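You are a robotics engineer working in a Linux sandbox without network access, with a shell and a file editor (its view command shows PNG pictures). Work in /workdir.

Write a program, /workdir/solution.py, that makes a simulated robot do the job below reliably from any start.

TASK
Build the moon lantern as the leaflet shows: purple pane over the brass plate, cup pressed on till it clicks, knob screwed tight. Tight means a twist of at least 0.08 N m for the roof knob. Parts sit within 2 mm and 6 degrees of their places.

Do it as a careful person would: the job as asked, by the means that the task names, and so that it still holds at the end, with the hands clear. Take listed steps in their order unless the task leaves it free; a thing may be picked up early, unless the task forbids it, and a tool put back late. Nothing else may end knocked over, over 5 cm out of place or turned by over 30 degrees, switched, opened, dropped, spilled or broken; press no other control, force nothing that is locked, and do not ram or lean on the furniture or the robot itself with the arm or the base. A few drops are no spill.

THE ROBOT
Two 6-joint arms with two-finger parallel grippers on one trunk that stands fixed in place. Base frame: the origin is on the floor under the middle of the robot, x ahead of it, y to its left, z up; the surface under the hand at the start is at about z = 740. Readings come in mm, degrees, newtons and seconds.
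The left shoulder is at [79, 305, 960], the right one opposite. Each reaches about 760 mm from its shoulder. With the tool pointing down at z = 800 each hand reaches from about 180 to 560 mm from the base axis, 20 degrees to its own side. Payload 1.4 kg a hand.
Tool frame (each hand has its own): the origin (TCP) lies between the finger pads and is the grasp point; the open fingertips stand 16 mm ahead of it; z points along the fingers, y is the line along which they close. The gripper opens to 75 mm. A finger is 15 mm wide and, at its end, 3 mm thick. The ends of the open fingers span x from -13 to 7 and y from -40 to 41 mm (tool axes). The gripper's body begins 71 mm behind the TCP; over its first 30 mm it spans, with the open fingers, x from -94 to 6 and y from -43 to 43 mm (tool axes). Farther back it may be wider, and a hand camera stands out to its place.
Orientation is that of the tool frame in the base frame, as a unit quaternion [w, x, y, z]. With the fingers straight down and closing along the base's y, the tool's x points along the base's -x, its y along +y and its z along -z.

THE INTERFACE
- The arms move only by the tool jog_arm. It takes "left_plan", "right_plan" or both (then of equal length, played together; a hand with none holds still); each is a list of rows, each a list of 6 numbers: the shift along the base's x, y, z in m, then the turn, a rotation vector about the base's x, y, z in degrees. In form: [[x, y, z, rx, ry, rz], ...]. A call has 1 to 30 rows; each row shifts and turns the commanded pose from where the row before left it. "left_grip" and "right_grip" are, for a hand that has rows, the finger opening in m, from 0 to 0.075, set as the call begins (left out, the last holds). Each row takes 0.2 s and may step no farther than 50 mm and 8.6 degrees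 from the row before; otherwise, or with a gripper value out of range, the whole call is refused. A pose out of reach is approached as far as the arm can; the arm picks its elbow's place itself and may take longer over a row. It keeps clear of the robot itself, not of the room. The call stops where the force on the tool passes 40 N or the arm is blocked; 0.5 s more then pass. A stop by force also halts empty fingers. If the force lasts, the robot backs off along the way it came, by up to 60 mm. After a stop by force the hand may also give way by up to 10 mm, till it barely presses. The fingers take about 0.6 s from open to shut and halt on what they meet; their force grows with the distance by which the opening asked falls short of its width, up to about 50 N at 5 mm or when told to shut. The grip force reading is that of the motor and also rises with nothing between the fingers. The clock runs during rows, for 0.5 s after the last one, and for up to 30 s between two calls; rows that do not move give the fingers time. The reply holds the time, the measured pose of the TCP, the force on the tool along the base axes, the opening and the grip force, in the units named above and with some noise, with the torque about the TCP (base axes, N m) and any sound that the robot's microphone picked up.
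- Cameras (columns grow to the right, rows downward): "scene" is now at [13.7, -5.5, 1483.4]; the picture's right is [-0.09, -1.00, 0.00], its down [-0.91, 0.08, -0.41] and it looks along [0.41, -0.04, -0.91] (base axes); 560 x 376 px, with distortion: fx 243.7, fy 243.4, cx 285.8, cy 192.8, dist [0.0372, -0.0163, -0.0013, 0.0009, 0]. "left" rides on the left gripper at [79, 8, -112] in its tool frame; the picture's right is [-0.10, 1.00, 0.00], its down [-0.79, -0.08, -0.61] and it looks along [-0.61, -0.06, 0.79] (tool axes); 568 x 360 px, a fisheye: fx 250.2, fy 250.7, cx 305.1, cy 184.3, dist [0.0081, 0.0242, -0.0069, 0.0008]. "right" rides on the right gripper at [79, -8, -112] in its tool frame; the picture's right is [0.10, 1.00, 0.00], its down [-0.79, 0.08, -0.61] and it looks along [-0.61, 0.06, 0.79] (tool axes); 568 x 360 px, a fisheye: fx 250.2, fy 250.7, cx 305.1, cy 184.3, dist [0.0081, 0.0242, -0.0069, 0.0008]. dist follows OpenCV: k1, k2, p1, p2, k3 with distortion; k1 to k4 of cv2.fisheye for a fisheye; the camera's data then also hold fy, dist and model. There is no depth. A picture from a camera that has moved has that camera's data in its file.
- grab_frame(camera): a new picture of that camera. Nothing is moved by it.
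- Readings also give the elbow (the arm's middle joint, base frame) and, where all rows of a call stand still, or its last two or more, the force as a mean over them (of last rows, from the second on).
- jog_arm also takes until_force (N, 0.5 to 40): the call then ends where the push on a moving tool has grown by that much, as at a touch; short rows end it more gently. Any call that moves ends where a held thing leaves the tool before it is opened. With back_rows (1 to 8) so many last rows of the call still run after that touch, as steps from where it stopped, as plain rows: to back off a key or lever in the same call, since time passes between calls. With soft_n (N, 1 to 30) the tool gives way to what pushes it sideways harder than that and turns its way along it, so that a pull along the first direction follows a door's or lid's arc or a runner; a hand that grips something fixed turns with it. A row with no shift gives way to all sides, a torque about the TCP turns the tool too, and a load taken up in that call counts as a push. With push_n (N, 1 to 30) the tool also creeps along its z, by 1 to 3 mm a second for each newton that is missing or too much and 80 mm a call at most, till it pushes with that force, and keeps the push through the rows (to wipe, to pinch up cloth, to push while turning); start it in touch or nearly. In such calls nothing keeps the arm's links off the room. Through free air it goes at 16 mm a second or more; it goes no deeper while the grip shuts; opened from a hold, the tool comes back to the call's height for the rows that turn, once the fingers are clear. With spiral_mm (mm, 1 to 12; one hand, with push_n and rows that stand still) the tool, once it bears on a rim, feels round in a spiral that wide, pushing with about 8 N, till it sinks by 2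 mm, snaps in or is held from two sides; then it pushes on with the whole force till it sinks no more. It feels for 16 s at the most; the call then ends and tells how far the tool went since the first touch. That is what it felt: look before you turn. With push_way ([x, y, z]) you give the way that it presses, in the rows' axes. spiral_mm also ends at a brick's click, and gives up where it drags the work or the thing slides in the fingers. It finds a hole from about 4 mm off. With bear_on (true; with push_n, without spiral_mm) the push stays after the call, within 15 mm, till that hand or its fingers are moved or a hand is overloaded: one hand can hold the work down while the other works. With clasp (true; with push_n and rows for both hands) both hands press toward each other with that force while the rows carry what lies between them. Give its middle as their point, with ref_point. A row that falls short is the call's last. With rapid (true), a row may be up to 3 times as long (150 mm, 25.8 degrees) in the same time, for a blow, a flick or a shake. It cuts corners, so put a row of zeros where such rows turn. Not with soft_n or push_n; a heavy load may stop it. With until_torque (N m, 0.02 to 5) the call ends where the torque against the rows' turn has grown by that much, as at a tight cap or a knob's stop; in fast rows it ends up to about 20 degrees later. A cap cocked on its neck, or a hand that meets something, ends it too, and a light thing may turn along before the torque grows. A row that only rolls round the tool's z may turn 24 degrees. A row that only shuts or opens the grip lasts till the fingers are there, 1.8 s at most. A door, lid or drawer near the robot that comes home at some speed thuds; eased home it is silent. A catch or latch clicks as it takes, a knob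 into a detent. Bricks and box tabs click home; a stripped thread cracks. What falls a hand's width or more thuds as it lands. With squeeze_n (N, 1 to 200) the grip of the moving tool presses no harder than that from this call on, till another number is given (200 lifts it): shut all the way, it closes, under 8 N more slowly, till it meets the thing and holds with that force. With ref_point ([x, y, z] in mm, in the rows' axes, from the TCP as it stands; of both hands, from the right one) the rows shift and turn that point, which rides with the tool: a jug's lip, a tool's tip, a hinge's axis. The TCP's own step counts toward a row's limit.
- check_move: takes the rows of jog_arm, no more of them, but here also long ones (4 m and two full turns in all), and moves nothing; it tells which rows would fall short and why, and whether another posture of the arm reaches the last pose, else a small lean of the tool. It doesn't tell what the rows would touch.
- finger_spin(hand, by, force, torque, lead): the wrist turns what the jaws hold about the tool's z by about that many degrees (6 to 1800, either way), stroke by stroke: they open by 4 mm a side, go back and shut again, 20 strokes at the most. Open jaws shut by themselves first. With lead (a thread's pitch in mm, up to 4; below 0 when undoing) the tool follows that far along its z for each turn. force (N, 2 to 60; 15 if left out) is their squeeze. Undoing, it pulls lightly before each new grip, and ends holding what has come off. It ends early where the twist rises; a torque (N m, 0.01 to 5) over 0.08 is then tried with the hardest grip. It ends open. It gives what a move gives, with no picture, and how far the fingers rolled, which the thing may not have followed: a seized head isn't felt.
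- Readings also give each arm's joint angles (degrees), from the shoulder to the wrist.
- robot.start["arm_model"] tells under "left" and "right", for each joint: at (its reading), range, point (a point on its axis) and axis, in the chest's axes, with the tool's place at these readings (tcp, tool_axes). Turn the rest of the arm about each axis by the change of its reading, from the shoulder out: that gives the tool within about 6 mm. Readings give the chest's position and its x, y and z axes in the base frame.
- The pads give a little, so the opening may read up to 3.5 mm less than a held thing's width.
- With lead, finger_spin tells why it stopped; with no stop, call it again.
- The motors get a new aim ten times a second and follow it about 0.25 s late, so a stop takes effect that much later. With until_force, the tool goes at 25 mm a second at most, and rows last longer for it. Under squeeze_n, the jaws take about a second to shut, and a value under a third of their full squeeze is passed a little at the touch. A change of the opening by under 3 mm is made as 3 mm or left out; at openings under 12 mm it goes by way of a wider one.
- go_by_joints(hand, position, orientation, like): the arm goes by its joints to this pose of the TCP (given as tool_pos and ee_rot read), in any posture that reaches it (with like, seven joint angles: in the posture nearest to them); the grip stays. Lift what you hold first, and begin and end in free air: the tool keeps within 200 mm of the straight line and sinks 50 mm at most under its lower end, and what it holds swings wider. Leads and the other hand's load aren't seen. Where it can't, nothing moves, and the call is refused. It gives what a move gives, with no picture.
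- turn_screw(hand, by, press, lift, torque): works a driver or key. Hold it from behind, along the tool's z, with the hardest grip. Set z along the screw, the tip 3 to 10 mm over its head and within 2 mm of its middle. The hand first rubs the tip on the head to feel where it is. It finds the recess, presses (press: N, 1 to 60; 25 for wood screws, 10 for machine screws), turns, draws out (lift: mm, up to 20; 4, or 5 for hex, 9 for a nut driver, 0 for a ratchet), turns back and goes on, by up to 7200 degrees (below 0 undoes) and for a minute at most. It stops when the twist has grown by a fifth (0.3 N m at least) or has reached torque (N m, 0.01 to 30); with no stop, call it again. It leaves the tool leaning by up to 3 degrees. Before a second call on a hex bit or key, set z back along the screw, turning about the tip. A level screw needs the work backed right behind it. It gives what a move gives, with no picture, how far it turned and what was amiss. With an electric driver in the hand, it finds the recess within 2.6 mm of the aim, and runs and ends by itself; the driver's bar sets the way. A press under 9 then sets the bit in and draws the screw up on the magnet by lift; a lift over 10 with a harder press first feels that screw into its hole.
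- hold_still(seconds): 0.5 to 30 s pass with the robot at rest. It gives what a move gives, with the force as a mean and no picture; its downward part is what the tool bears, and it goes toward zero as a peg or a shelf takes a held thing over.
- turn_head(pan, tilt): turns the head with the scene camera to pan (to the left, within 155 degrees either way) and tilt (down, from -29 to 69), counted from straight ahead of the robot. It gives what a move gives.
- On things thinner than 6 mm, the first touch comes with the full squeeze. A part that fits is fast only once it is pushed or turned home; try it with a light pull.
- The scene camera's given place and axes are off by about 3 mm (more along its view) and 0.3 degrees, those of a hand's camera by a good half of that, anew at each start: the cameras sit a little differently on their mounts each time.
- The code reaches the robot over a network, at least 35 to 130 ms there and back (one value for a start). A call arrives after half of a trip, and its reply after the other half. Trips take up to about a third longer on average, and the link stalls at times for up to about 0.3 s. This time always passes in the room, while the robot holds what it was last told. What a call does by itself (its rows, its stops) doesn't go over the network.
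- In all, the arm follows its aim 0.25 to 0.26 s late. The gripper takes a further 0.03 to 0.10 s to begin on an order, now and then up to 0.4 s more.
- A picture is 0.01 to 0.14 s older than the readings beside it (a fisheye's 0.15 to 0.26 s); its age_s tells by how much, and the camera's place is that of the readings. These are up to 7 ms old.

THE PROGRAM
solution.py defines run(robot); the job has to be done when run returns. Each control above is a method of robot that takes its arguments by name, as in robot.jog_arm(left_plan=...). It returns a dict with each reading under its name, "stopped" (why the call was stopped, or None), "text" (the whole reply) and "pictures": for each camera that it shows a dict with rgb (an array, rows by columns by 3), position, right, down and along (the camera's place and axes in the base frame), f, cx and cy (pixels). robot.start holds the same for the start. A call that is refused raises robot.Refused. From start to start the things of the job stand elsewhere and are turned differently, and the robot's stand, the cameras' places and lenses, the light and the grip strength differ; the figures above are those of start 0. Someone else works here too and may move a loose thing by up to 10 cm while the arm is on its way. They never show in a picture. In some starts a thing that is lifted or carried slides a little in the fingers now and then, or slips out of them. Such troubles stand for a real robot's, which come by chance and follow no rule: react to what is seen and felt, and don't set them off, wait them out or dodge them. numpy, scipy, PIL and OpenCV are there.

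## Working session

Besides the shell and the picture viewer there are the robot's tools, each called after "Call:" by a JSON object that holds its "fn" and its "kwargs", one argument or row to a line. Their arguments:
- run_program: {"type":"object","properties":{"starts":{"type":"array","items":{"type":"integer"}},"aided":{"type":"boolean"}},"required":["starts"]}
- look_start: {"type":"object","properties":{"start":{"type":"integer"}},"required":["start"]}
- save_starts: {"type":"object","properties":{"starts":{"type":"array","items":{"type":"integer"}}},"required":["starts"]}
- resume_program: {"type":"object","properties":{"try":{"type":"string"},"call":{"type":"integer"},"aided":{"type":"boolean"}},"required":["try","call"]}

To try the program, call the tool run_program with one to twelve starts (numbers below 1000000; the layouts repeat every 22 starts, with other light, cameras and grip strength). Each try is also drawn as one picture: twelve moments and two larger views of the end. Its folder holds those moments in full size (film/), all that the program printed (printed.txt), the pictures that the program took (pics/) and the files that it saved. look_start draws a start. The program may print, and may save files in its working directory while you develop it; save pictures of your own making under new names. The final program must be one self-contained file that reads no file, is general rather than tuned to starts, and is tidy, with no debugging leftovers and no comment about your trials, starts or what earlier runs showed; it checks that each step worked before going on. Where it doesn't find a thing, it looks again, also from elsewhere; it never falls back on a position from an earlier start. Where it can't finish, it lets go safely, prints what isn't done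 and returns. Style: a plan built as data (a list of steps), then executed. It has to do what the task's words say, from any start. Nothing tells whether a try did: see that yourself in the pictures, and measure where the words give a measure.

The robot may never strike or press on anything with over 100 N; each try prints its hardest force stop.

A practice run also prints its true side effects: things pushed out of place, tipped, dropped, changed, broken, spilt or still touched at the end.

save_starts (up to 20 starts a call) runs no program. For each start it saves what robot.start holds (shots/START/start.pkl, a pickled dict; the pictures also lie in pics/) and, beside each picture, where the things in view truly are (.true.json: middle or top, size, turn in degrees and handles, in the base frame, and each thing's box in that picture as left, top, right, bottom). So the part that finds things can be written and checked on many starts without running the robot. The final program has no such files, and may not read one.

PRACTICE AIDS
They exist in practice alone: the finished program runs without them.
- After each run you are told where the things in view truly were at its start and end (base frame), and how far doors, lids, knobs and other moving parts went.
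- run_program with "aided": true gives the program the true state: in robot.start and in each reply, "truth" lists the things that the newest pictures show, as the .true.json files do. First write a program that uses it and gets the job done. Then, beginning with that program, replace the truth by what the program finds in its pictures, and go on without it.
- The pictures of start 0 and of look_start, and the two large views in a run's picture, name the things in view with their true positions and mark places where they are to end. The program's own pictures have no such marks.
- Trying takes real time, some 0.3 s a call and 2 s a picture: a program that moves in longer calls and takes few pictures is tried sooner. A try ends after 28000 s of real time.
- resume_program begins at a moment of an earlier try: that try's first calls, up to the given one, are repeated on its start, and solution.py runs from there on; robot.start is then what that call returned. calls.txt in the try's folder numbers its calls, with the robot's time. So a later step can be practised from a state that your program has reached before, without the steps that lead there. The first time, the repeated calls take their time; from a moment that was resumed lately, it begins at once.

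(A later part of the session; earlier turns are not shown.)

Call:
{"fn": "run_program", "kwargs": {
  "starts": [154,156,158,160,162,164,188,190,192,194,196,197]
}}

```text
start 154: the program ran to its end; ended at 1397 s after 565 calls; force stops 0; side effects: none; picture: runs/052_start154/film.png
truly, at the start (base frame, mm): lantern base middle [391.0, -50.0, 754.0], turned 65.0 degrees; battery candle middle [309.0, 343.0, 771.0], turned -12.0 degrees; grooved post middle [444.0, 329.0, 809.0], turned -91.0 degrees; grooved post middle [444.0, 269.0, 809.0], turned -1.0 degrees; grooved post middle [443.0, 209.0, 809.0], turned -91.0 degrees; grooved post middle [442.0, 149.0, 809.0], turned -1.0 degrees; lantern pane middle [384.0, -394.0, 797.0], turned -105.0 degrees; lantern pane middle [276.0, -365.0, 797.0], turned -105.0 degrees; lantern pane middle [438.0, -409.0, 797.0], turned -105.0 degrees; lantern pane middle [330.0, -380.0, 797.0], turned -105.0 degrees; lantern crown middle [277.0, 168.0, 746.0], turned -95.0 degrees; lantern roof middle [402.0, -220.0, 773.0], turned -86.0 degrees; candle cup middle [250.0, -261.0, 750.0], turned 2.0 degrees; roof knob middle [428.0, 72.0, 754.0], turned 83.0 degrees; pane holder middle [359.0, -388.0, 752.0], turned -105.0 degrees; post holder middle [443.0, 239.0, 750.0], turned -91.0 degrees
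truly, at the end (base frame, mm): lantern base middle [296.0, -54.0, 754.0], turned 9.0 degrees; grooved post middle [245.0, -16.0, 811.0], turned -81.0 degrees; grooved post middle [334.0, -2.0, 811.0], turned -171.0 degrees; grooved post middle [258.0, -105.0, 811.0], turned 9.0 degrees; lantern pane middle [290.0, -9.0, 811.0], turned 8.0 degrees; lantern pane middle [252.0, -60.0, 811.0], turned 98.0 degrees; lantern crown middle [296.0, -53.0, 868.0], turned 8.0 degrees; lantern roof middle [296.0, -53.0, 899.0], turned -82.0 degrees; roof knob middle [296.0, -53.0, 940.0], turned -56.0 degrees; pane holder middle [359.0, -388.0, 752.0], turned -105.0 degrees
Trying to set the candle in: the candle is not where it was.
Trying to put the knob on: the left arm stopped in row 7 (left hand): the held thing left the tool; the commanded pose is now the measured one.
The lantern is built.

start 156: the program ran to its end; ended at 1419 s after 563 calls; force stops 0; side effects: none; picture: runs/052_start156/film.png
truly, at the start (base frame, mm): lantern base middle [347.0, -39.0, 754.0], turned 171.0 degrees; battery candle middle [272.0, 364.0, 771.0], turned 82.0 degrees; grooved post middle [358.0, 305.0, 809.0], turned -90.0 degrees; grooved post middle [358.0, 245.0, 809.0], turned 0.0 degrees; grooved post middle [358.0, 185.0, 809.0], turned -90.0 degrees; grooved post middle [358.0, 125.0, 809.0], turned 0.0 degrees; lantern pane middle [420.0, -378.0, 797.0], turned -88.0 degrees; lantern pane middle [308.0, -382.0, 797.0], turned -88.0 degrees; lantern pane middle [476.0, -376.0, 797.0], turned -88.0 degrees; lantern pane middle [364.0, -380.0, 797.0], turned -88.0 degrees; lantern crown middle [223.0, 154.0, 746.0], turned -111.0 degrees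; lantern roof middle [246.0, -227.0, 773.0], turned -32.0 degrees; candle cup middle [423.0, -218.0, 750.0], turned -39.0 degrees; roof knob middle [341.0, 389.0, 754.0], turned -4.0 degrees; post holder middle [358.0, 215.0, 750.0], turned -90.0 degrees; pane holder middle [394.0, -379.0, 752.0], turned -88.0 degrees
truly, at the end (base frame, mm): lantern base middle [348.0, -38.0, 754.0], turned 160.0 degrees; grooved post middle [406.0, -11.0, 811.0], turned 160.0 degrees; grooved post middle [322.0, 20.0, 811.0], turned -110.0 degrees; grooved post middle [290.0, -64.0, 811.0], turned -20.0 degrees; lantern pane middle [364.0, 5.0, 811.0], turned -21.0 degrees; lantern pane middle [306.0, -22.0, 811.0], turned 69.0 degrees; lantern crown middle [348.0, -38.0, 868.0], turned -21.0 degrees; lantern roof middle [348.0, -38.0, 899.0], turned 69.0 degrees; roof knob middle [348.0, -38.0, 940.0], turned 114.0 degrees; pane holder middle [394.0, -379.0, 752.0], turned -88.0 degrees
The lantern is built.

start 158: the program ran to its end; ended at 1386 s after 578 calls; force stops 0; side effects: none; picture: runs/052_start158/film.png
truly, at the start (base frame, mm): lantern base middle [438.0, -22.0, 754.0], turned 171.0 degrees; battery candle middle [456.0, 436.0, 771.0], turned -174.0 degrees; grooved post middle [561.0, 261.0, 809.0], turned -90.0 degrees; grooved post middle [561.0, 201.0, 809.0], turned 0.0 degrees; grooved post middle [561.0, 141.0, 809.0], turned -90.0 degrees; grooved post middle [561.0, 81.0, 809.0], turned 0.0 degrees; lantern pane middle [528.0, -384.0, 797.0], turned -65.0 degrees; lantern pane middle [427.0, -431.0, 797.0], turned -65.0 degrees; lantern pane middle [579.0, -361.0, 797.0], turned -65.0 degrees; lantern pane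 middle [478.0, -408.0, 797.0], turned -65.0 degrees; lantern crown middle [399.0, 214.0, 746.0], turned -172.0 degrees; lantern roof middle [357.0, -221.0, 773.0], turned 101.0 degrees; candle cup middle [558.0, -97.0, 750.0], turned -15.0 degrees; roof knob middle [395.0, 367.0, 754.0], turned -95.0 degrees; pane holder middle [505.0, -395.0, 752.0], turned -65.0 degrees; post holder middle [561.0, 171.0, 750.0], turned -90.0 degrees
truly, at the end (base frame, mm): lantern base middle [371.0, -14.0, 754.0], turned 144.0 degrees; grooved post middle [361.0, 49.0, 811.0], turned -126.0 degrees; grooved post middle [381.0, -77.0, 811.0], turned 54.0 degrees; grooved post middle [434.0, -4.0, 811.0], turned 145.0 degrees; grooved post middle [308.0, -24.0, 811.0], turned -36.0 degrees; lantern pane middle [398.0, 22.0, 811.0], turned -36.0 degrees; lantern pane middle [335.0, 13.0, 811.0], turned 54.0 degrees; lantern pane middle [344.0, -50.0, 811.0], turned -36.0 degrees; lantern crown middle [371.0, -14.0, 868.0], turned 144.0 degrees; lantern roof middle [371.0, -14.0, 899.0], turned 143.0 degrees; roof knob middle [371.0, -14.0, 940.0], turned 113.0 degrees
The lantern is built.

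start 160: the program ran to its end; ended at 1428 s after 575 calls; force stops 0; side effects: none; picture: runs/052_start160/film.png
truly, at the start (base frame, mm): lantern base middle [486.0, 122.0, 754.0], turned 61.0 degrees; battery candle middle [359.0, 499.0, 771.0], turned 10.0 degrees; grooved post middle [550.0, 503.0, 809.0], turned -87.0 degrees; grooved post middle [553.0, 443.0, 809.0], turned 3.0 degrees; grooved post middle [556.0, 383.0, 809.0], turned -87.0 degrees; grooved post middle [560.0, 323.0, 809.0], turned 3.0 degrees; lantern pane middle [466.0, -198.0, 797.0], turned -70.0 degrees; lantern pane middle [361.0, -236.0, 797.0], turned -70.0 degrees; lantern pane middle [519.0, -179.0, 797.0], turned -70.0 degrees; lantern pane middle [413.0, -217.0, 797.0], turned -70.0 degrees; lantern crown middle [372.0, 373.0, 746.0], turned 24.0 degrees; lantern roof middle [312.0, 149.0, 773.0], turned -164.0 degrees; candle cup middle [316.0, -36.0, 750.0], turned 4.0 degrees; roof knob middle [332.0, 588.0, 754.0], turned 5.0 degrees; post holder middle [555.0, 413.0, 750.0], turned -87.0 degrees; pane holder middle [442.0, -207.0, 752.0], turned -70.0 degrees
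truly, at the end (base frame, mm): lantern base middle [362.0, -22.0, 754.0], turned -10.0 degrees; grooved post middle [309.0, -58.0, 811.0], turned -10.0 degrees; grooved post middle [414.0, 14.0, 811.0], turned 170.0 degrees; grooved post middle [326.0, 31.0, 811.0], turned -100.0 degrees; lantern pane middle [370.0, 22.0, 811.0], turned -11.0 degrees; lantern pane middle [318.0, -13.0, 811.0], turned 79.0 degrees; lantern crown middle [362.0, -22.0, 868.0], turned -101.0 degrees; lantern roof middle [362.0, -22.0, 899.0], turned 168.0 degrees; roof knob middle [362.0, -22.0, 940.0], turned 110.0 degrees
The lantern is built.

start 162: the program ran to its end; ended at 1656 s after 657 calls; force stops 0; side effects: none; picture: runs/052_start162/film.png
truly, at the start (base frame, mm): lantern base middle [526.0, 102.0, 754.0], turned 85.0 degrees; battery candle middle [393.0, 519.0, 771.0], turned 33.0 degrees; grooved post middle [553.0, 497.0, 809.0], turned -90.0 degrees; grooved post middle [553.0, 437.0, 809.0], turned 0.0 degrees; grooved post middle [553.0, 377.0, 809.0], turned -90.0 degrees; grooved post middle [553.0, 317.0, 809.0], turned 0.0 degrees; lantern pane middle [503.0, -245.0, 797.0], turned -105.0 degrees; lantern pane middle [395.0, -217.0, 797.0], turned -105.0 degrees; lantern pane middle [557.0, -259.0, 797.0], turned -105.0 degrees; lantern pane middle [449.0, -231.0, 797.0], turned -105.0 degrees; lantern crown middle [411.0, 303.0, 746.0], turned -124.0 degrees; lantern roof middle [465.0, -77.0, 773.0], turned 177.0 degrees; candle cup middle [611.0, -49.0, 750.0], turned -57.0 degrees; roof knob middle [637.0, 209.0, 754.0], turned 42.0 degrees; pane holder middle [478.0, -239.0, 752.0], turned -105.0 degrees; post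 holder middle [553.0, 407.0, 750.0], turned -90.0 degrees
truly, at the end (base frame, mm): lantern base middle [377.0, -7.0, 754.0], turned 59.0 degrees; grooved post middle [438.0, 9.0, 811.0], turned 149.0 degrees; grooved post middle [315.0, -23.0, 811.0], turned -31.0 degrees; grooved post middle [392.0, -69.0, 811.0], turned 60.0 degrees; grooved post middle [361.0, 55.0, 811.0], turned -121.0 degrees; lantern pane middle [400.0, 32.0, 811.0], turned 149.0 degrees; lantern pane middle [338.0, 16.0, 811.0], turned -121.0 degrees; lantern pane middle [353.0, -46.0, 811.0], turned 149.0 degrees; lantern crown middle [377.0, -7.0, 868.0], turned 149.0 degrees; lantern roof middle [377.0, -7.0, 899.0], turned -122.0 degrees; roof knob middle [377.0, -7.0, 940.0], turned 90.0 degrees
The lantern is built.

start 164: the program ran to its end; ended at 1347 s after 526 calls; force stops 0; side effects: none; picture: runs/052_start164/film.png
truly, at the start (base frame, mm): lantern base middle [349.0, -140.0, 754.0], turned -164.0 degrees; battery candle middle [493.0, 359.0, 771.0], turned 178.0 degrees; grooved post middle [527.0, 246.0, 809.0], turned -112.0 degrees; grooved post middle [505.0, 191.0, 809.0], turned -22.0 degrees; grooved post middle [483.0, 135.0, 809.0], turned -112.0 degrees; grooved post middle [460.0, 79.0, 809.0], turned -22.0 degrees; lantern pane middle [461.0, -454.0, 797.0], turned -108.0 degrees; lantern pane middle [355.0, -419.0, 797.0], turned -108.0 degrees; lantern pane middle [515.0, -471.0, 797.0], turned -108.0 degrees; lantern pane middle [408.0, -436.0, 797.0], turned -108.0 degrees; lantern crown middle [323.0, 77.0, 746.0], turned -95.0 degrees; lantern roof middle [543.0, -221.0, 773.0], turned -13.0 degrees; candle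 cup middle [323.0, -306.0, 750.0], turned 56.0 degrees; roof knob middle [317.0, 284.0, 754.0], turned -6.0 degrees; pane holder middle [437.0, -446.0, 752.0], turned -108.0 degrees; post holder middle [494.0, 163.0, 750.0], turned -112.0 degrees
truly, at the end (base frame, mm): lantern base middle [348.0, -141.0, 754.0], turned -172.0 degrees; grooved post middle [386.0, -90.0, 811.0], turned -172.0 degrees; grooved post middle [297.0, -102.0, 811.0], turned -82.0 degrees; grooved post middle [309.0, -191.0, 811.0], turned 8.0 degrees; lantern pane middle [342.0, -96.0, 811.0], turned 7.0 degrees; lantern pane middle [303.0, -146.0, 811.0], turned 97.0 degrees; lantern crown middle [348.0, -141.0, 868.0], turned -83.0 degrees; lantern roof middle [348.0, -141.0, 899.0], turned 7.0 degrees; roof knob middle [348.0, -141.0, 940.0], turned 110.0 degrees; pane holder middle [437.0, -446.0, 752.0], turned -108.0 degrees
The lantern is built.

start 188: the program ran to its end; ended at 433 s after 162 calls; force stops 0; side effects: ml candle on the floor; picture: runs/052_start188/film.png
truly, at the start (base frame, mm): lantern base middle [450.0, -210.0, 754.0], turned 77.0 degrees; battery candle middle [679.0, 119.0, 771.0], turned 127.0 degrees; grooved post middle [558.0, 305.0, 809.0], turned -90.0 degrees; grooved post middle [558.0, 245.0, 809.0], turned 0.0 degrees; grooved post middle [558.0, 185.0, 809.0], turned -90.0 degrees; grooved post middle [558.0, 125.0, 809.0], turned 0.0 degrees; lantern pane middle [526.0, -376.0, 797.0], turned -88.0 degrees; lantern pane middle [414.0, -380.0, 797.0], turned -88.0 degrees; lantern pane middle [582.0, -374.0, 797.0], turned -88.0 degrees; lantern pane middle [470.0, -378.0, 797.0], turned -88.0 degrees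; lantern crown middle [465.0, -26.0, 746.0], turned -120.0 degrees; lantern roof middle [638.0, -219.0, 773.0], turned 136.0 degrees; candle cup middle [370.0, 215.0, 750.0], turned -128.0 degrees; roof knob middle [474.0, 330.0, 754.0], turned 41.0 degrees; post holder middle [558.0, 215.0, 750.0], turned -90.0 degrees; pane holder middle [500.0, -377.0, 752.0], turned -88.0 degrees
truly, at the end (base frame, mm): lantern base middle [422.0, -37.0, 754.0], turned 91.0 degrees; battery candle middle [269.0, 409.0, 19.0], turned 98.0 degrees; grooved post middle [558.0, 305.0, 809.0], turned -90.0 degrees; grooved post middle [558.0, 245.0, 809.0], turned 0.0 degrees; grooved post middle [558.0, 185.0, 809.0], turned -90.0 degrees; grooved post middle [558.0, 125.0, 809.0], turned 0.0 degrees; lantern pane middle [526.0, -376.0, 797.0], turned -88.0 degrees; lantern pane middle [414.0, -380.0, 797.0], turned -88.0 degrees; lantern pane middle [582.0, -374.0, 797.0], turned -88.0 degrees; lantern pane middle [470.0, -378.0, 797.0], turned -88.0 degrees; lantern crown middle [427.0, 519.0, 746.0], turned -59.0 degrees; lantern roof middle [638.0, -219.0, 773.0], turned 136.0 degrees; candle cup middle [422.0, -37.0, 772.0], turned -156.0 degrees; roof knob middle [474.0, 330.0, 754.0], turned 41.0 degrees
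Trying to set the candle in: the left arm came to rest off its aim.
Trying to set the candle in: the candle is not where it was.
Trying to set the candle in: the candle is not where it was.
Trying to set the candle in: the candle is not where it was.
Trying to set the candle in: the candle is not where it was.
Trying to set the candle in: the candle is not where it was.
Trying to set the candle in: the candle is not where it was.
Trying to set the candle in: the candle is not where it was.
Not done: set the candle in; raise post 1 of 4; raise post 2 of 4; raise post 3 of 4; raise post 4 of 4; slide the purple pane in; slide the orange pane in; slide the yellow pane in; slide the teal pane in; put the crown on; put the roof on; put the knob on; screw the knob tight; take the hands away.

start 190: the program ran to its end; ended at 1531 s after 586 calls; force stops 0; side effects: none; picture: runs/052_start190/film.png
truly, at the start (base frame, mm): lantern base middle [356.0, 50.0, 754.0], turned 91.0 degrees; battery candle middle [654.0, 278.0, 771.0], turned 174.0 degrees; grooved post middle [479.0, 351.0, 809.0], turned -97.0 degrees; grooved post middle [471.0, 291.0, 809.0], turned -7.0 degrees; grooved post middle [463.0, 232.0, 809.0], turned -97.0 degrees; grooved post middle [456.0, 172.0, 809.0], turned -7.0 degrees; lantern pane middle [499.0, -276.0, 797.0], turned -92.0 degrees; lantern pane middle [387.0, -273.0, 797.0], turned -92.0 degrees; lantern pane middle [555.0, -278.0, 797.0], turned -92.0 degrees; lantern pane middle [443.0, -275.0, 797.0], turned -92.0 degrees; lantern crown middle [341.0, 288.0, 746.0], turned -86.0 degrees; lantern roof middle [472.0, -127.0, 773.0], turned -94.0 degrees; candle cup middle [490.0, 72.0, 750.0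], turned -111.0 degrees; roof knob middle [474.0, 513.0, 754.0], turned 123.0 degrees; pane holder middle [473.0, -275.0, 752.0], turned -92.0 degrees; post holder middle [467.0, 262.0, 750.0], turned -97.0 degrees
truly, at the end (base frame, mm): lantern base middle [312.0, -54.0, 754.0], turned 79.0 degrees; grooved post middle [276.0, -1.0, 811.0], turned -100.0 degrees; grooved post middle [364.0, -18.0, 811.0], turned 169.0 degrees; grooved post middle [259.0, -90.0, 811.0], turned -10.0 degrees; lantern pane middle [320.0, -10.0, 811.0], turned 169.0 degrees; lantern pane middle [268.0, -45.0, 811.0], turned -101.0 degrees; lantern crown middle [312.0, -54.0, 868.0], turned 169.0 degrees; lantern roof middle [312.0, -54.0, 899.0], turned 168.0 degrees; roof knob middle [312.0, -54.0, 940.0], turned 63.0 degrees
Trying to put the knob on: the left arm stopped in row 7 (left hand): the held thing left the tool; the commanded pose is now the measured one.
The lantern is built.

start 192: the program ran to its end; ended at 1553 s after 658 calls; force stops 0; side effects: none; picture: runs/052_start192/film.png
truly, at the start (base frame, mm): lantern base middle [551.0, -71.0, 754.0], turned -56.0 degrees; battery candle middle [322.0, 241.0, 771.0], turned -77.0 degrees; grooved post middle [571.0, 254.0, 809.0], turned -78.0 degrees; grooved post middle [583.0, 195.0, 809.0], turned 12.0 degrees; grooved post middle [596.0, 136.0, 809.0], turned -78.0 degrees; grooved post middle [608.0, 77.0, 809.0], turned 12.0 degrees; lantern pane middle [477.0, -412.0, 797.0], turned -115.0 degrees; lantern pane middle [376.0, -364.0, 797.0], turned -115.0 degrees; lantern pane middle [528.0, -436.0, 797.0], turned -115.0 degrees; lantern pane middle [427.0, -388.0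, 797.0], turned -115.0 degrees; lantern crown middle [447.0, 163.0, 746.0], turned -94.0 degrees; lantern roof middle [494.0, -234.0, 773.0], turned -2.0 degrees; candle cup middle [388.0, -145.0, 750.0], turned -40.0 degrees; roof knob middle [538.0, 349.0, 754.0], turned -33.0 degrees; pane holder middle [454.0, -401.0, 752.0], turned -115.0 degrees; post holder middle [590.0, 165.0, 750.0], turned -78.0 degrees
truly, at the end (base frame, mm): lantern base middle [385.0, -29.0, 754.0], turned -111.0 degrees; grooved post middle [359.0, 30.0, 811.0], turned -111.0 degrees; grooved post middle [326.0, -54.0, 811.0], turned -21.0 degrees; grooved post middle [443.0, -3.0, 811.0], turned 159.0 degrees; lantern pane middle [343.0, -12.0, 811.0], turned -112.0 degrees; lantern pane middle [401.0, 13.0, 811.0], turned 158.0 degrees; lantern crown middle [385.0, -29.0, 868.0], turned -112.0 degrees; lantern roof middle [385.0, -29.0, 899.0], turned 68.0 degrees; roof knob middle [385.0, -29.0, 940.0], turned 139.0 degrees; pane holder middle [454.0, -401.0, 752.0], turned -115.0 degrees
Trying to press the cup on: the cup is not where it was.
The lantern is built.

start 194: the program ran to its end; ended at 1570 s after 610 calls; force stops 0; side effects: none; picture: runs/052_start194/film.png
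truly, at the start (base frame, mm): lantern base middle [583.0, 1.0, 754.0], turned 5.0 degrees; battery candle middle [404.0, 475.0, 771.0], turned 32.0 degrees; grooved post middle [408.0, 294.0, 809.0], turned -107.0 degrees; grooved post middle [390.0, 236.0, 809.0], turned -17.0 degrees; grooved post middle [373.0, 179.0, 809.0], turned -107.0 degrees; grooved post middle [356.0, 121.0, 809.0], turned -17.0 degrees; lantern pane middle [499.0, -345.0, 797.0], turned -67.0 degrees; lantern pane middle [395.0, -388.0, 797.0], turned -67.0 degrees; lantern pane middle [550.0, -323.0, 797.0], turned -67.0 degrees; lantern pane middle [447.0, -366.0, 797.0], turned -67.0 degrees; lantern crown middle [586.0, 213.0, 746.0], turned 72.0 degrees; lantern roof middle [498.0, -159.0, 773.0], turned -89.0 degrees; candle cup middle [391.0, 2.0, 750.0], turned 102.0 degrees; roof knob middle [527.0, 383.0, 754.0], turned -8.0 degrees; pane holder middle [475.0, -355.0, 752.0], turned -67.0 degrees; post holder middle [382.0, 207.0, 750.0], turned -107.0 degrees
truly, at the end (base frame, mm): lantern base middle [379.0, -4.0, 754.0], turned -3.0 degrees; grooved post middle [332.0, -47.0, 811.0], turned -3.0 degrees; grooved post middle [427.0, 38.0, 811.0], turned 177.0 degrees; grooved post middle [337.0, 43.0, 811.0], turned -93.0 degrees; lantern pane middle [382.0, 40.0, 811.0], turned -4.0 degrees; lantern pane middle [334.0, -2.0, 811.0], turned 86.0 degrees; lantern crown middle [379.0, -4.0, 868.0], turned -4.0 degrees; lantern roof middle [379.0, -4.0, 899.0], turned -94.0 degrees; roof knob middle [379.0, -4.0, 940.0], turned 120.0 degrees
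The lantern is built.

start 196: the program ran to its end; ended at 1706 s after 683 calls; force stops 0; side effects: none; picture: runs/052_start196/film.png
truly, at the start (base frame, mm): lantern base middle [363.0, -17.0, 754.0], turned -79.0 degrees; battery candle middle [414.0, 400.0, 771.0], turned -57.0 degrees; grooved post middle [392.0, 311.0, 809.0], turned -92.0 degrees; grooved post middle [390.0, 251.0, 809.0], turned -2.0 degrees; grooved post middle [388.0, 191.0, 809.0], turned -92.0 degrees; grooved post middle [386.0, 131.0, 809.0], turned -2.0 degrees; lantern pane middle [447.0, -378.0, 797.0], turned -92.0 degrees; lantern pane middle [335.0, -373.0, 797.0], turned -92.0 degrees; lantern pane middle [503.0, -380.0, 797.0], turned -92.0 degrees; lantern pane middle [391.0, -376.0, 797.0], turned -92.0 degrees; lantern crown middle [268.0, 357.0, 746.0], turned 175.0 degrees; lantern roof middle [425.0, -204.0, 773.0], turned 137.0 degrees; candle cup middle [534.0, -72.0, 750.0], turned -100.0 degrees; roof knob middle [500.0, 11.0, 754.0], turned -64.0 degrees; pane holder middle [421.0, -377.0, 752.0], turned -92.0 degrees; post holder middle [389.0, 221.0, 750.0], turned -92.0 degrees
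truly, at the end (base frame, mm): lantern base middle [302.0, -36.0, 754.0], turned -87.0 degrees; grooved post middle [255.0, 7.0, 811.0], turned -87.0 degrees; grooved post middle [345.0, 11.0, 811.0], turned -177.0 degrees; grooved post middle [259.0, -83.0, 811.0], turned 3.0 degrees; lantern pane middle [257.0, -38.0, 811.0], turned 93.0 degrees; lantern pane middle [304.0, -81.0, 811.0], turned 3.0 degrees; lantern pane middle [347.0, -34.0, 811.0], turned 93.0 degrees; lantern pane middle [300.0, 9.0, 811.0], turned 3.0 degrees; lantern crown middle [302.0, -36.0, 868.0], turned 3.0 degrees; lantern roof middle [302.0, -36.0, 899.0], turned 92.0 degrees; roof knob middle [302.0, -36.0, 940.0], turned 115.0 degrees; pane holder middle [421.0, -377.0, 752.0], turned -92.0 degrees
Trying to put the crown on: the crown is not where it was.
The lantern is built.

start 197: the program ran to its end; ended at 1428 s after 586 calls; force stops 0; side effects: none; picture: runs/052_start197/film.png
truly, at the start (base frame, mm): lantern base middle [528.0, -73.0, 754.0], turned -9.0 degrees; battery candle middle [372.0, 195.0, 771.0], turned 55.0 degrees; grooved post middle [536.0, 298.0, 809.0], turned -113.0 degrees; grooved post middle [512.0, 242.0, 809.0], turned -23.0 degrees; grooved post middle [489.0, 187.0, 809.0], turned -113.0 degrees; grooved post middle [465.0, 132.0, 809.0], turned -23.0 degrees; lantern pane middle [440.0, -385.0, 797.0], turned -70.0 degrees; lantern pane middle [334.0, -423.0, 797.0], turned -70.0 degrees; lantern pane middle [492.0, -366.0, 797.0], turned -70.0 degrees; lantern pane middle [387.0, -404.0, 797.0], turned -70.0 degrees; lantern crown middle [338.0, 72.0, 746.0], turned 96.0 degrees; lantern roof middle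 [372.0, -194.0, 773.0], turned -172.0 degrees; candle cup middle [241.0, -74.0, 750.0], turned -163.0 degrees; roof knob middle [430.0, 393.0, 754.0], turned -100.0 degrees; pane holder middle [415.0, -394.0, 752.0], turned -70.0 degrees; post holder middle [501.0, 215.0, 750.0], turned -113.0 degrees
truly, at the end (base frame, mm): lantern base middle [334.0, -14.0, 754.0], turned -22.0 degrees; grooved post middle [309.0, 45.0, 811.0], turned -111.0 degrees; grooved post middle [393.0, 12.0, 811.0], turned 158.0 degrees; grooved post middle [276.0, -39.0, 811.0], turned -21.0 degrees; lantern pane middle [351.0, 28.0, 811.0], turned -22.0 degrees; lantern pane middle [293.0, 3.0, 811.0], turned 68.0 degrees; lantern crown middle [334.0, -14.0, 868.0], turned 68.0 degrees; lantern roof middle [334.0, -14.0, 899.0], turned 157.0 degrees; roof knob middle [334.0, -14.0, 940.0], turned 98.0 degrees; pane holder middle [415.0, -394.0, 752.0], turned -70.0 degrees
The lantern is built.
```

```bash
cd /workdir && cat ends.py && cat raw.py && ls runs/052_start188 runs/052_start188/pics | head -100 && cat runs/052_start188/calls.txt | cut -c1-200 | sed -n 55,125p
```

```text
# ends.py RUN start:x,y,yaw ...  crops of the last film frame round the lantern, with the pane colours due
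from dev import *
from PIL import Image
ims=[]
for a in sys.argv[2:]:
    s,v=a.split(':'); x,y,yaw=map(float,v.split(',')); d='runs/%s_start%s'%(sys.argv[1],s)
    j=json.load(open(sorted(glob.glob(d+'/pics/*_scene.json'))[-1])); j['rgb']=np.array(Image.open(sorted(glob.glob(d+'/film/*.png'))[-1]).convert('RGB'))
    p=Picture('scene',j); u=p.project(apply(inv(p.told),[x,y,840])).astype(int)
    im=np.ascontiguousarray(cv2.resize((255*(p.rgb[u[1]-45:u[1]+50,u[0]-44:u[0]+44]/255.)**.7).astype(np.uint8),None,fx=3,fy=3,interpolation=cv2.INTER_CUBIC))
    due=[n for k,n in sorted(enumerate(PANES),key=lambda e:(yaw-90+90*e[0])%360) if abs(wrap(yaw-90+90*k-180))<62]
    cv2.putText(im,s+' '+'|'.join(due),(3,16),0,.6,(0,0,0),2); ims.append(im)
while len(ims)%6: ims.append(ims[0]*0)
save('a',np.vstack([np.hstack(ims[i:i+6]) for i in range(0,len(ims),6)]))
# raw.py run scale name[:box].. raw pictures of a run
import sys,glob,cv2,numpy as np
sc=float(sys.argv[2]); ims=[]
for a in sys.argv[3:]:
    c,_,box=a.partition(':'); im=cv2.imread(glob.glob('runs/%s*/pics/%03d_*.png'%(sys.argv[1],int(c)))[0]); x0,y0,x1,y1=map(int,box.split(',') if box else (0,0,560,360))
    im=cv2.resize((255*(im[y0:y1,x0:x1]/255.)**.65).astype(np.uint8),None,fx=sc,fy=sc,interpolation=cv2.INTER_CUBIC); cv2.putText(im,c,(3,15),0,.6,(0,255,0),2); ims.append(im)
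H,W=max(i.shape[0] for i in ims),max(i.shape[1] for i in ims); ims=[np.pad(i,((0,H-i.shape[0]),(0,W-i.shape[1]),(0,0))) for i in ims]
n=max(1,min(len(ims),1700//W))
while len(ims)%n: ims.append(ims[0]*0)
cv2.imwrite('v/a.png',np.vstack([np.hstack(ims[i:i+n]) for i in range(0,len(ims),n)]))
runs/052_start188:
calls.txt
film
film.png
pics
printed.txt
solution.py

runs/052_start188/pics:
000_left.json
000_left.png
000_right.json
000_right.png
000_scene.json
000_scene.png
005_scene.json
005_scene.png
008_left.json
008_left.png
010_left.json
010_left.png
014_right.json
014_right.png
017_right.json
017_right.png
019_right.json
019_right.png
022_right.json
022_right.png
024_right.json
024_right.png
028_right.json
028_right.png
032_right.json
032_right.png
035_right.json
035_right.png
037_right.json
037_right.png
049_right.json
049_right.png
054_left.json
054_left.png
056_left.json
056_left.png
058_left.json
058_left.png
065_left.json
065_left.png
069_left.json
069_left.png
073_left.json
073_left.png
081_left.json
081_left.png
085_right.json
085_right.png
087_right.json
087_right.png
090_right.json
090_right.png
093_right.json
093_right.png
097_right.json
097_right.png
099_right.json
099_right.png
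107_right.json
107_right.png
116_scene.json
116_scene.png
119_left.json
119_left.png
122_left.json
122_left.png
125_left.json
125_left.png
128_left.json
128_left.png
134_scene.json
134_scene.png
137_left.json
137_left.png
143_scene.json
143_scene.png
146_left.json
146_left.png
152_scene.json
152_scene.png
155_left.json
155_left.png
161_scene.json
161_scene.png
164_left.json
164_left.png
170_scene.json
170_scene.png
173_left.json
173_left.png
179_scene.json
55 143.3 s jog_arm
56 143.4 s grab_frame
57 147.5 s jog_arm
58 149.7 s jog_arm
59 151.9 s jog_arm
60 153.1 s jog_arm
61 154.1 s jog_arm
62 156.2 s jog_arm
63 156.3 s grab_frame
64 160.3 s jog_arm
65 165.4 s jog_arm
66 165.5 s grab_frame
67 168.0 s jog_arm
68 168.1 s grab_frame
69 170.3 s jog_arm
70 170.4 s grab_frame
71 174.7 s jog_arm
72 178.7 s jog_arm
73 178.8 s grab_frame
74 180.7 s jog_arm
75 182.9 s jog_arm
76 183.0 s grab_frame
77 186.7 s jog_arm
78 186.8 s grab_frame
79 191.5 s jog_arm
80 193.7 s jog_arm
81 195.9 s jog_arm
82 197.1 s jog_arm
83 198.1 s jog_arm
84 200.5 s jog_arm
85 200.6 s grab_frame
86 208.2 s jog_arm
87 215.1 s jog_arm
88 216.6 s jog_arm
89 219.4 s jog_arm
90 226.1 s jog_arm
91 227.2 s turn_head
92 227.3 s grab_frame
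93 236.5 s jog_arm
94 238.0 s jog_arm
95 238.1 s grab_frame
96 241.1 s jog_arm
97 241.2 s grab_frame
98 245.5 s jog_arm
99 249.5 s jog_arm
100 249.6 s grab_frame
101 251.3 s jog_arm
102 253.7 s jog_arm
103 253.8 s grab_frame
104 257.2 s jog_arm
105 264.1 s jog_arm
106 265.3 s jog_arm
107 266.4 s turn_head
108 266.4 s grab_frame
109 275.9 s jog_arm
110 277.9 s jog_arm
111 278.0 s grab_frame
112 281.2 s jog_arm
113 287.9 s jog_arm
114 289.7 s jog_arm
115 290.8 s turn_head
116 290.8 s grab_frame
117 299.4 s jog_arm
118 301.2 s jog_arm
119 301.3 s grab_frame
120 304.6 s jog_arm
121 311.3 s jog_arm
122 313.1 s jog_arm
123 314.1 s turn_head
124 314.2 s grab_frame
125 323.3 s jog_arm
```

View /workdir/runs/052_start188/film.png

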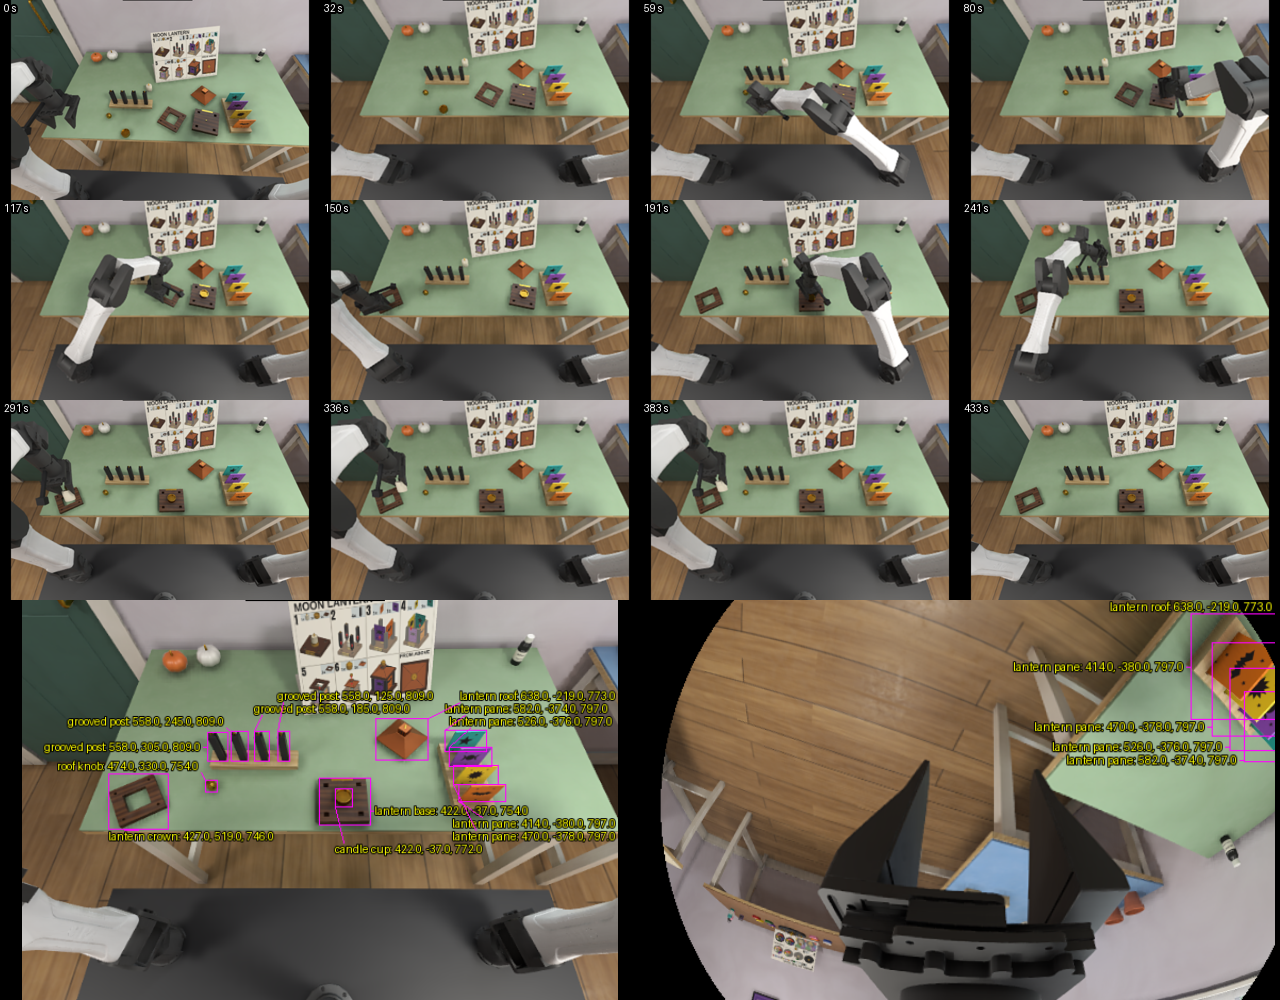

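```bash
cd /workdir && python raw.py 052_start188 1 119 122 125 128 137 146 && cat src/h_eyes.py && sed -n 80,92p runs/052_start188/calls.txt; cat runs/052_start188/printed.txt
```

```text
# ---------------------------------------------------------------- looking

SEEN, SURE = 0.42, 0.7  # a thing that matches a picture worse than the first is not there; worse than the second, in doubt
PUSHED, SLID, ASKEW = spread(8, 8, 0, 0, 0, 5), spread(4, 0.3, 4, 1, 6, 1), spread(3, 3, 5, 4, 4, 3)


class Eyes:
    """Takes pictures and keeps the belief true to them."""

    def __init__(self, robot, belief):
        self.robot, self.belief = robot, belief
        self.tables, self.table, self.ground, self.plate = {}, None, None, np.zeros(4)
        self.in_reach = np.logical_or(*[around(arm.chain.origin, 750) for arm in belief.arms.values()])
        for post, place in zip(POSTS, RACK_OF_POSTS):
            belief.join(post, "post rack", place, PLAY["post"])
        for pane, place in zip(PANES, RACK_OF_PANES):
            belief.join(pane, "pane rack", place, PLAY["racked pane"])
        for hand in HANDS:
            self.sight(hand, robot.start).fit_jaws()

    def sight(self, camera, reply=None):
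        picture = Picture(camera, (reply or self.robot.grab_frame(camera=camera))["pictures"][camera])
        if camera == "scene":
            self.belief.head = picture.told
        self.tables[camera] = picture.table_colour(self.belief.camera(camera)[0], self.tables.get(camera))
        picture.classify(self.tables[camera])
        return Sight(self.belief, picture)

    def look(self, camera, within=1e4, skip=(), doubted=()):
        """Fits all that lies near a camera to a new picture. Gives the sight, with each seen thing's match.

        What matches badly may have been pushed, have slid in the fingers or sit askew: it is looked for more widely."""
        belief, sight = self.belief, self.sight(camera)
        eye = belief.camera(camera)[0][:3, 3]
        names = [n for n in belief.local if n not in ("leaflet", *skip) and norm(belief.pose(n)[:3, 3] - eye) < within]
        for name in [name for name in names if belief.holder.get(name) == camera and name not in belief.parent]:
            drop = sight.sag(name)
            if drop:
                note("     SAG", name, drop)  #D
                belief.lower(name, drop)
        before = belief.copy()
        sight.matches = sight.fit(names)
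        for name in [*sorted({belief.root(name) for name in sight.matches}), *doubted]:
            was = sight.agreement(name)
            if was is None or was > 0.6:
                continue
            after = belief.copy()
            belief.restore(before)
            belief.loosen(name, ASKEW if name in belief.parent else SLID if name in belief.holder else PUSHED)
            loosened, matches = belief.copy(), sight.fit(names)
            if (sight.agreement(name, matches) or 0) > max(was + 0.1, 0.66):
                note("     SHIFTED", name, was, sight.agreement(name, matches))  #D
                before, sight.matches = loosened, matches
            else:
                belief.restore(after)
        if sight.matches.get("base", 0) > 0.6:
            self.find_plate(sight)
        return sight

    def map_table(self, sight):
        """The table's top, as the distance of each cell of the grid from its rim, and the ground to search, a little wider."""
        bare = (sight.from_above(0, 0)[0] > 0.5).astype(np.uint8)
        _, labels, sizes, _ = cv2.connectedComponentsWithStats(cv2.morphologyEx(bare, cv2.MORPH_OPEN, np.ones((3, 3))))
        cells = np.argwhere(labels == 1 + sizes[1:, -1].argmax())[:, ::-1]
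        top = cv2.fillConvexPoly(np.zeros_like(bare), cv2.convexHull(cells.astype(np.int32)), 1)
        self.table = CELL * cv2.distanceTransform(np.pad(top, 1), cv2.DIST_L2, 5)[1:-1, 1:-1]
        self.ground = cv2.dilate(top, np.ones((15, 15))) > 0

    def discover(self, sight, name, region):
        """Finds a thing in a region of the table. Tells whether it did."""
        belief, new = self.belief, name not in self.belief.local
        if not sight.find(name, region & self.ground & (self.in_reach | (name in FIXTURES))):
            return False
        if name == "base":
            self.plate *= 0
            self.find_plate(sight)
        if name == "post rack" and new and belief.pose(name)[1, 0] > 0:
            belief.put(name, belief.pose(name) @ turn(z=180), spread(2, 2, 0, 0, 0, 1))
            sight.fit(belief.family(name), guessed=True)
        return True

    def find_plate(self, sight):
        """Keeps the base's frame turned to the side on which the pictures so far have shown most brass."""
        base = self.belief.pose("base")
        self.plate += [sight.tint("brass", apply(base @ quarter, PLATE), ["base"])[0] for quarter in QUARTERS]
        side = int(self.plate.argmax())
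        if side:
            self.belief.relabel("base", QUARTERS[side])
            self.plate = np.roll(self.plate, -side)
80 193.7 s jog_arm
81 195.9 s jog_arm
82 197.1 s jog_arm
83 198.1 s jog_arm
84 200.5 s jog_arm
85 200.6 s grab_frame
86 208.2 s jog_arm
87 215.1 s jog_arm
88 216.6 s jog_arm
89 219.4 s jog_arm
90 226.1 s jog_arm
91 227.2 s turn_head
92 227.3 s grab_frame
Trying to set the candle in: the left arm came to rest off its aim.
Trying to set the candle in: the candle is not where it was.
Trying to set the candle in: the candle is not where it was.
Trying to set the candle in: the candle is not where it was.
Trying to set the candle in: the candle is not where it was.
Trying to set the candle in: the candle is not where it was.
Trying to set the candle in: the candle is not where it was.
Trying to set the candle in: the candle is not where it was.
Not done: set the candle in; raise post 1 of 4; raise post 2 of 4; raise post 3 of 4; raise post 4 of 4; slide the purple pane in; slide the orange pane in; slide the yellow pane in; slide the teal pane in; put the crown on; put the roof on; put the knob on; screw the knob tight; take the hands away.
```

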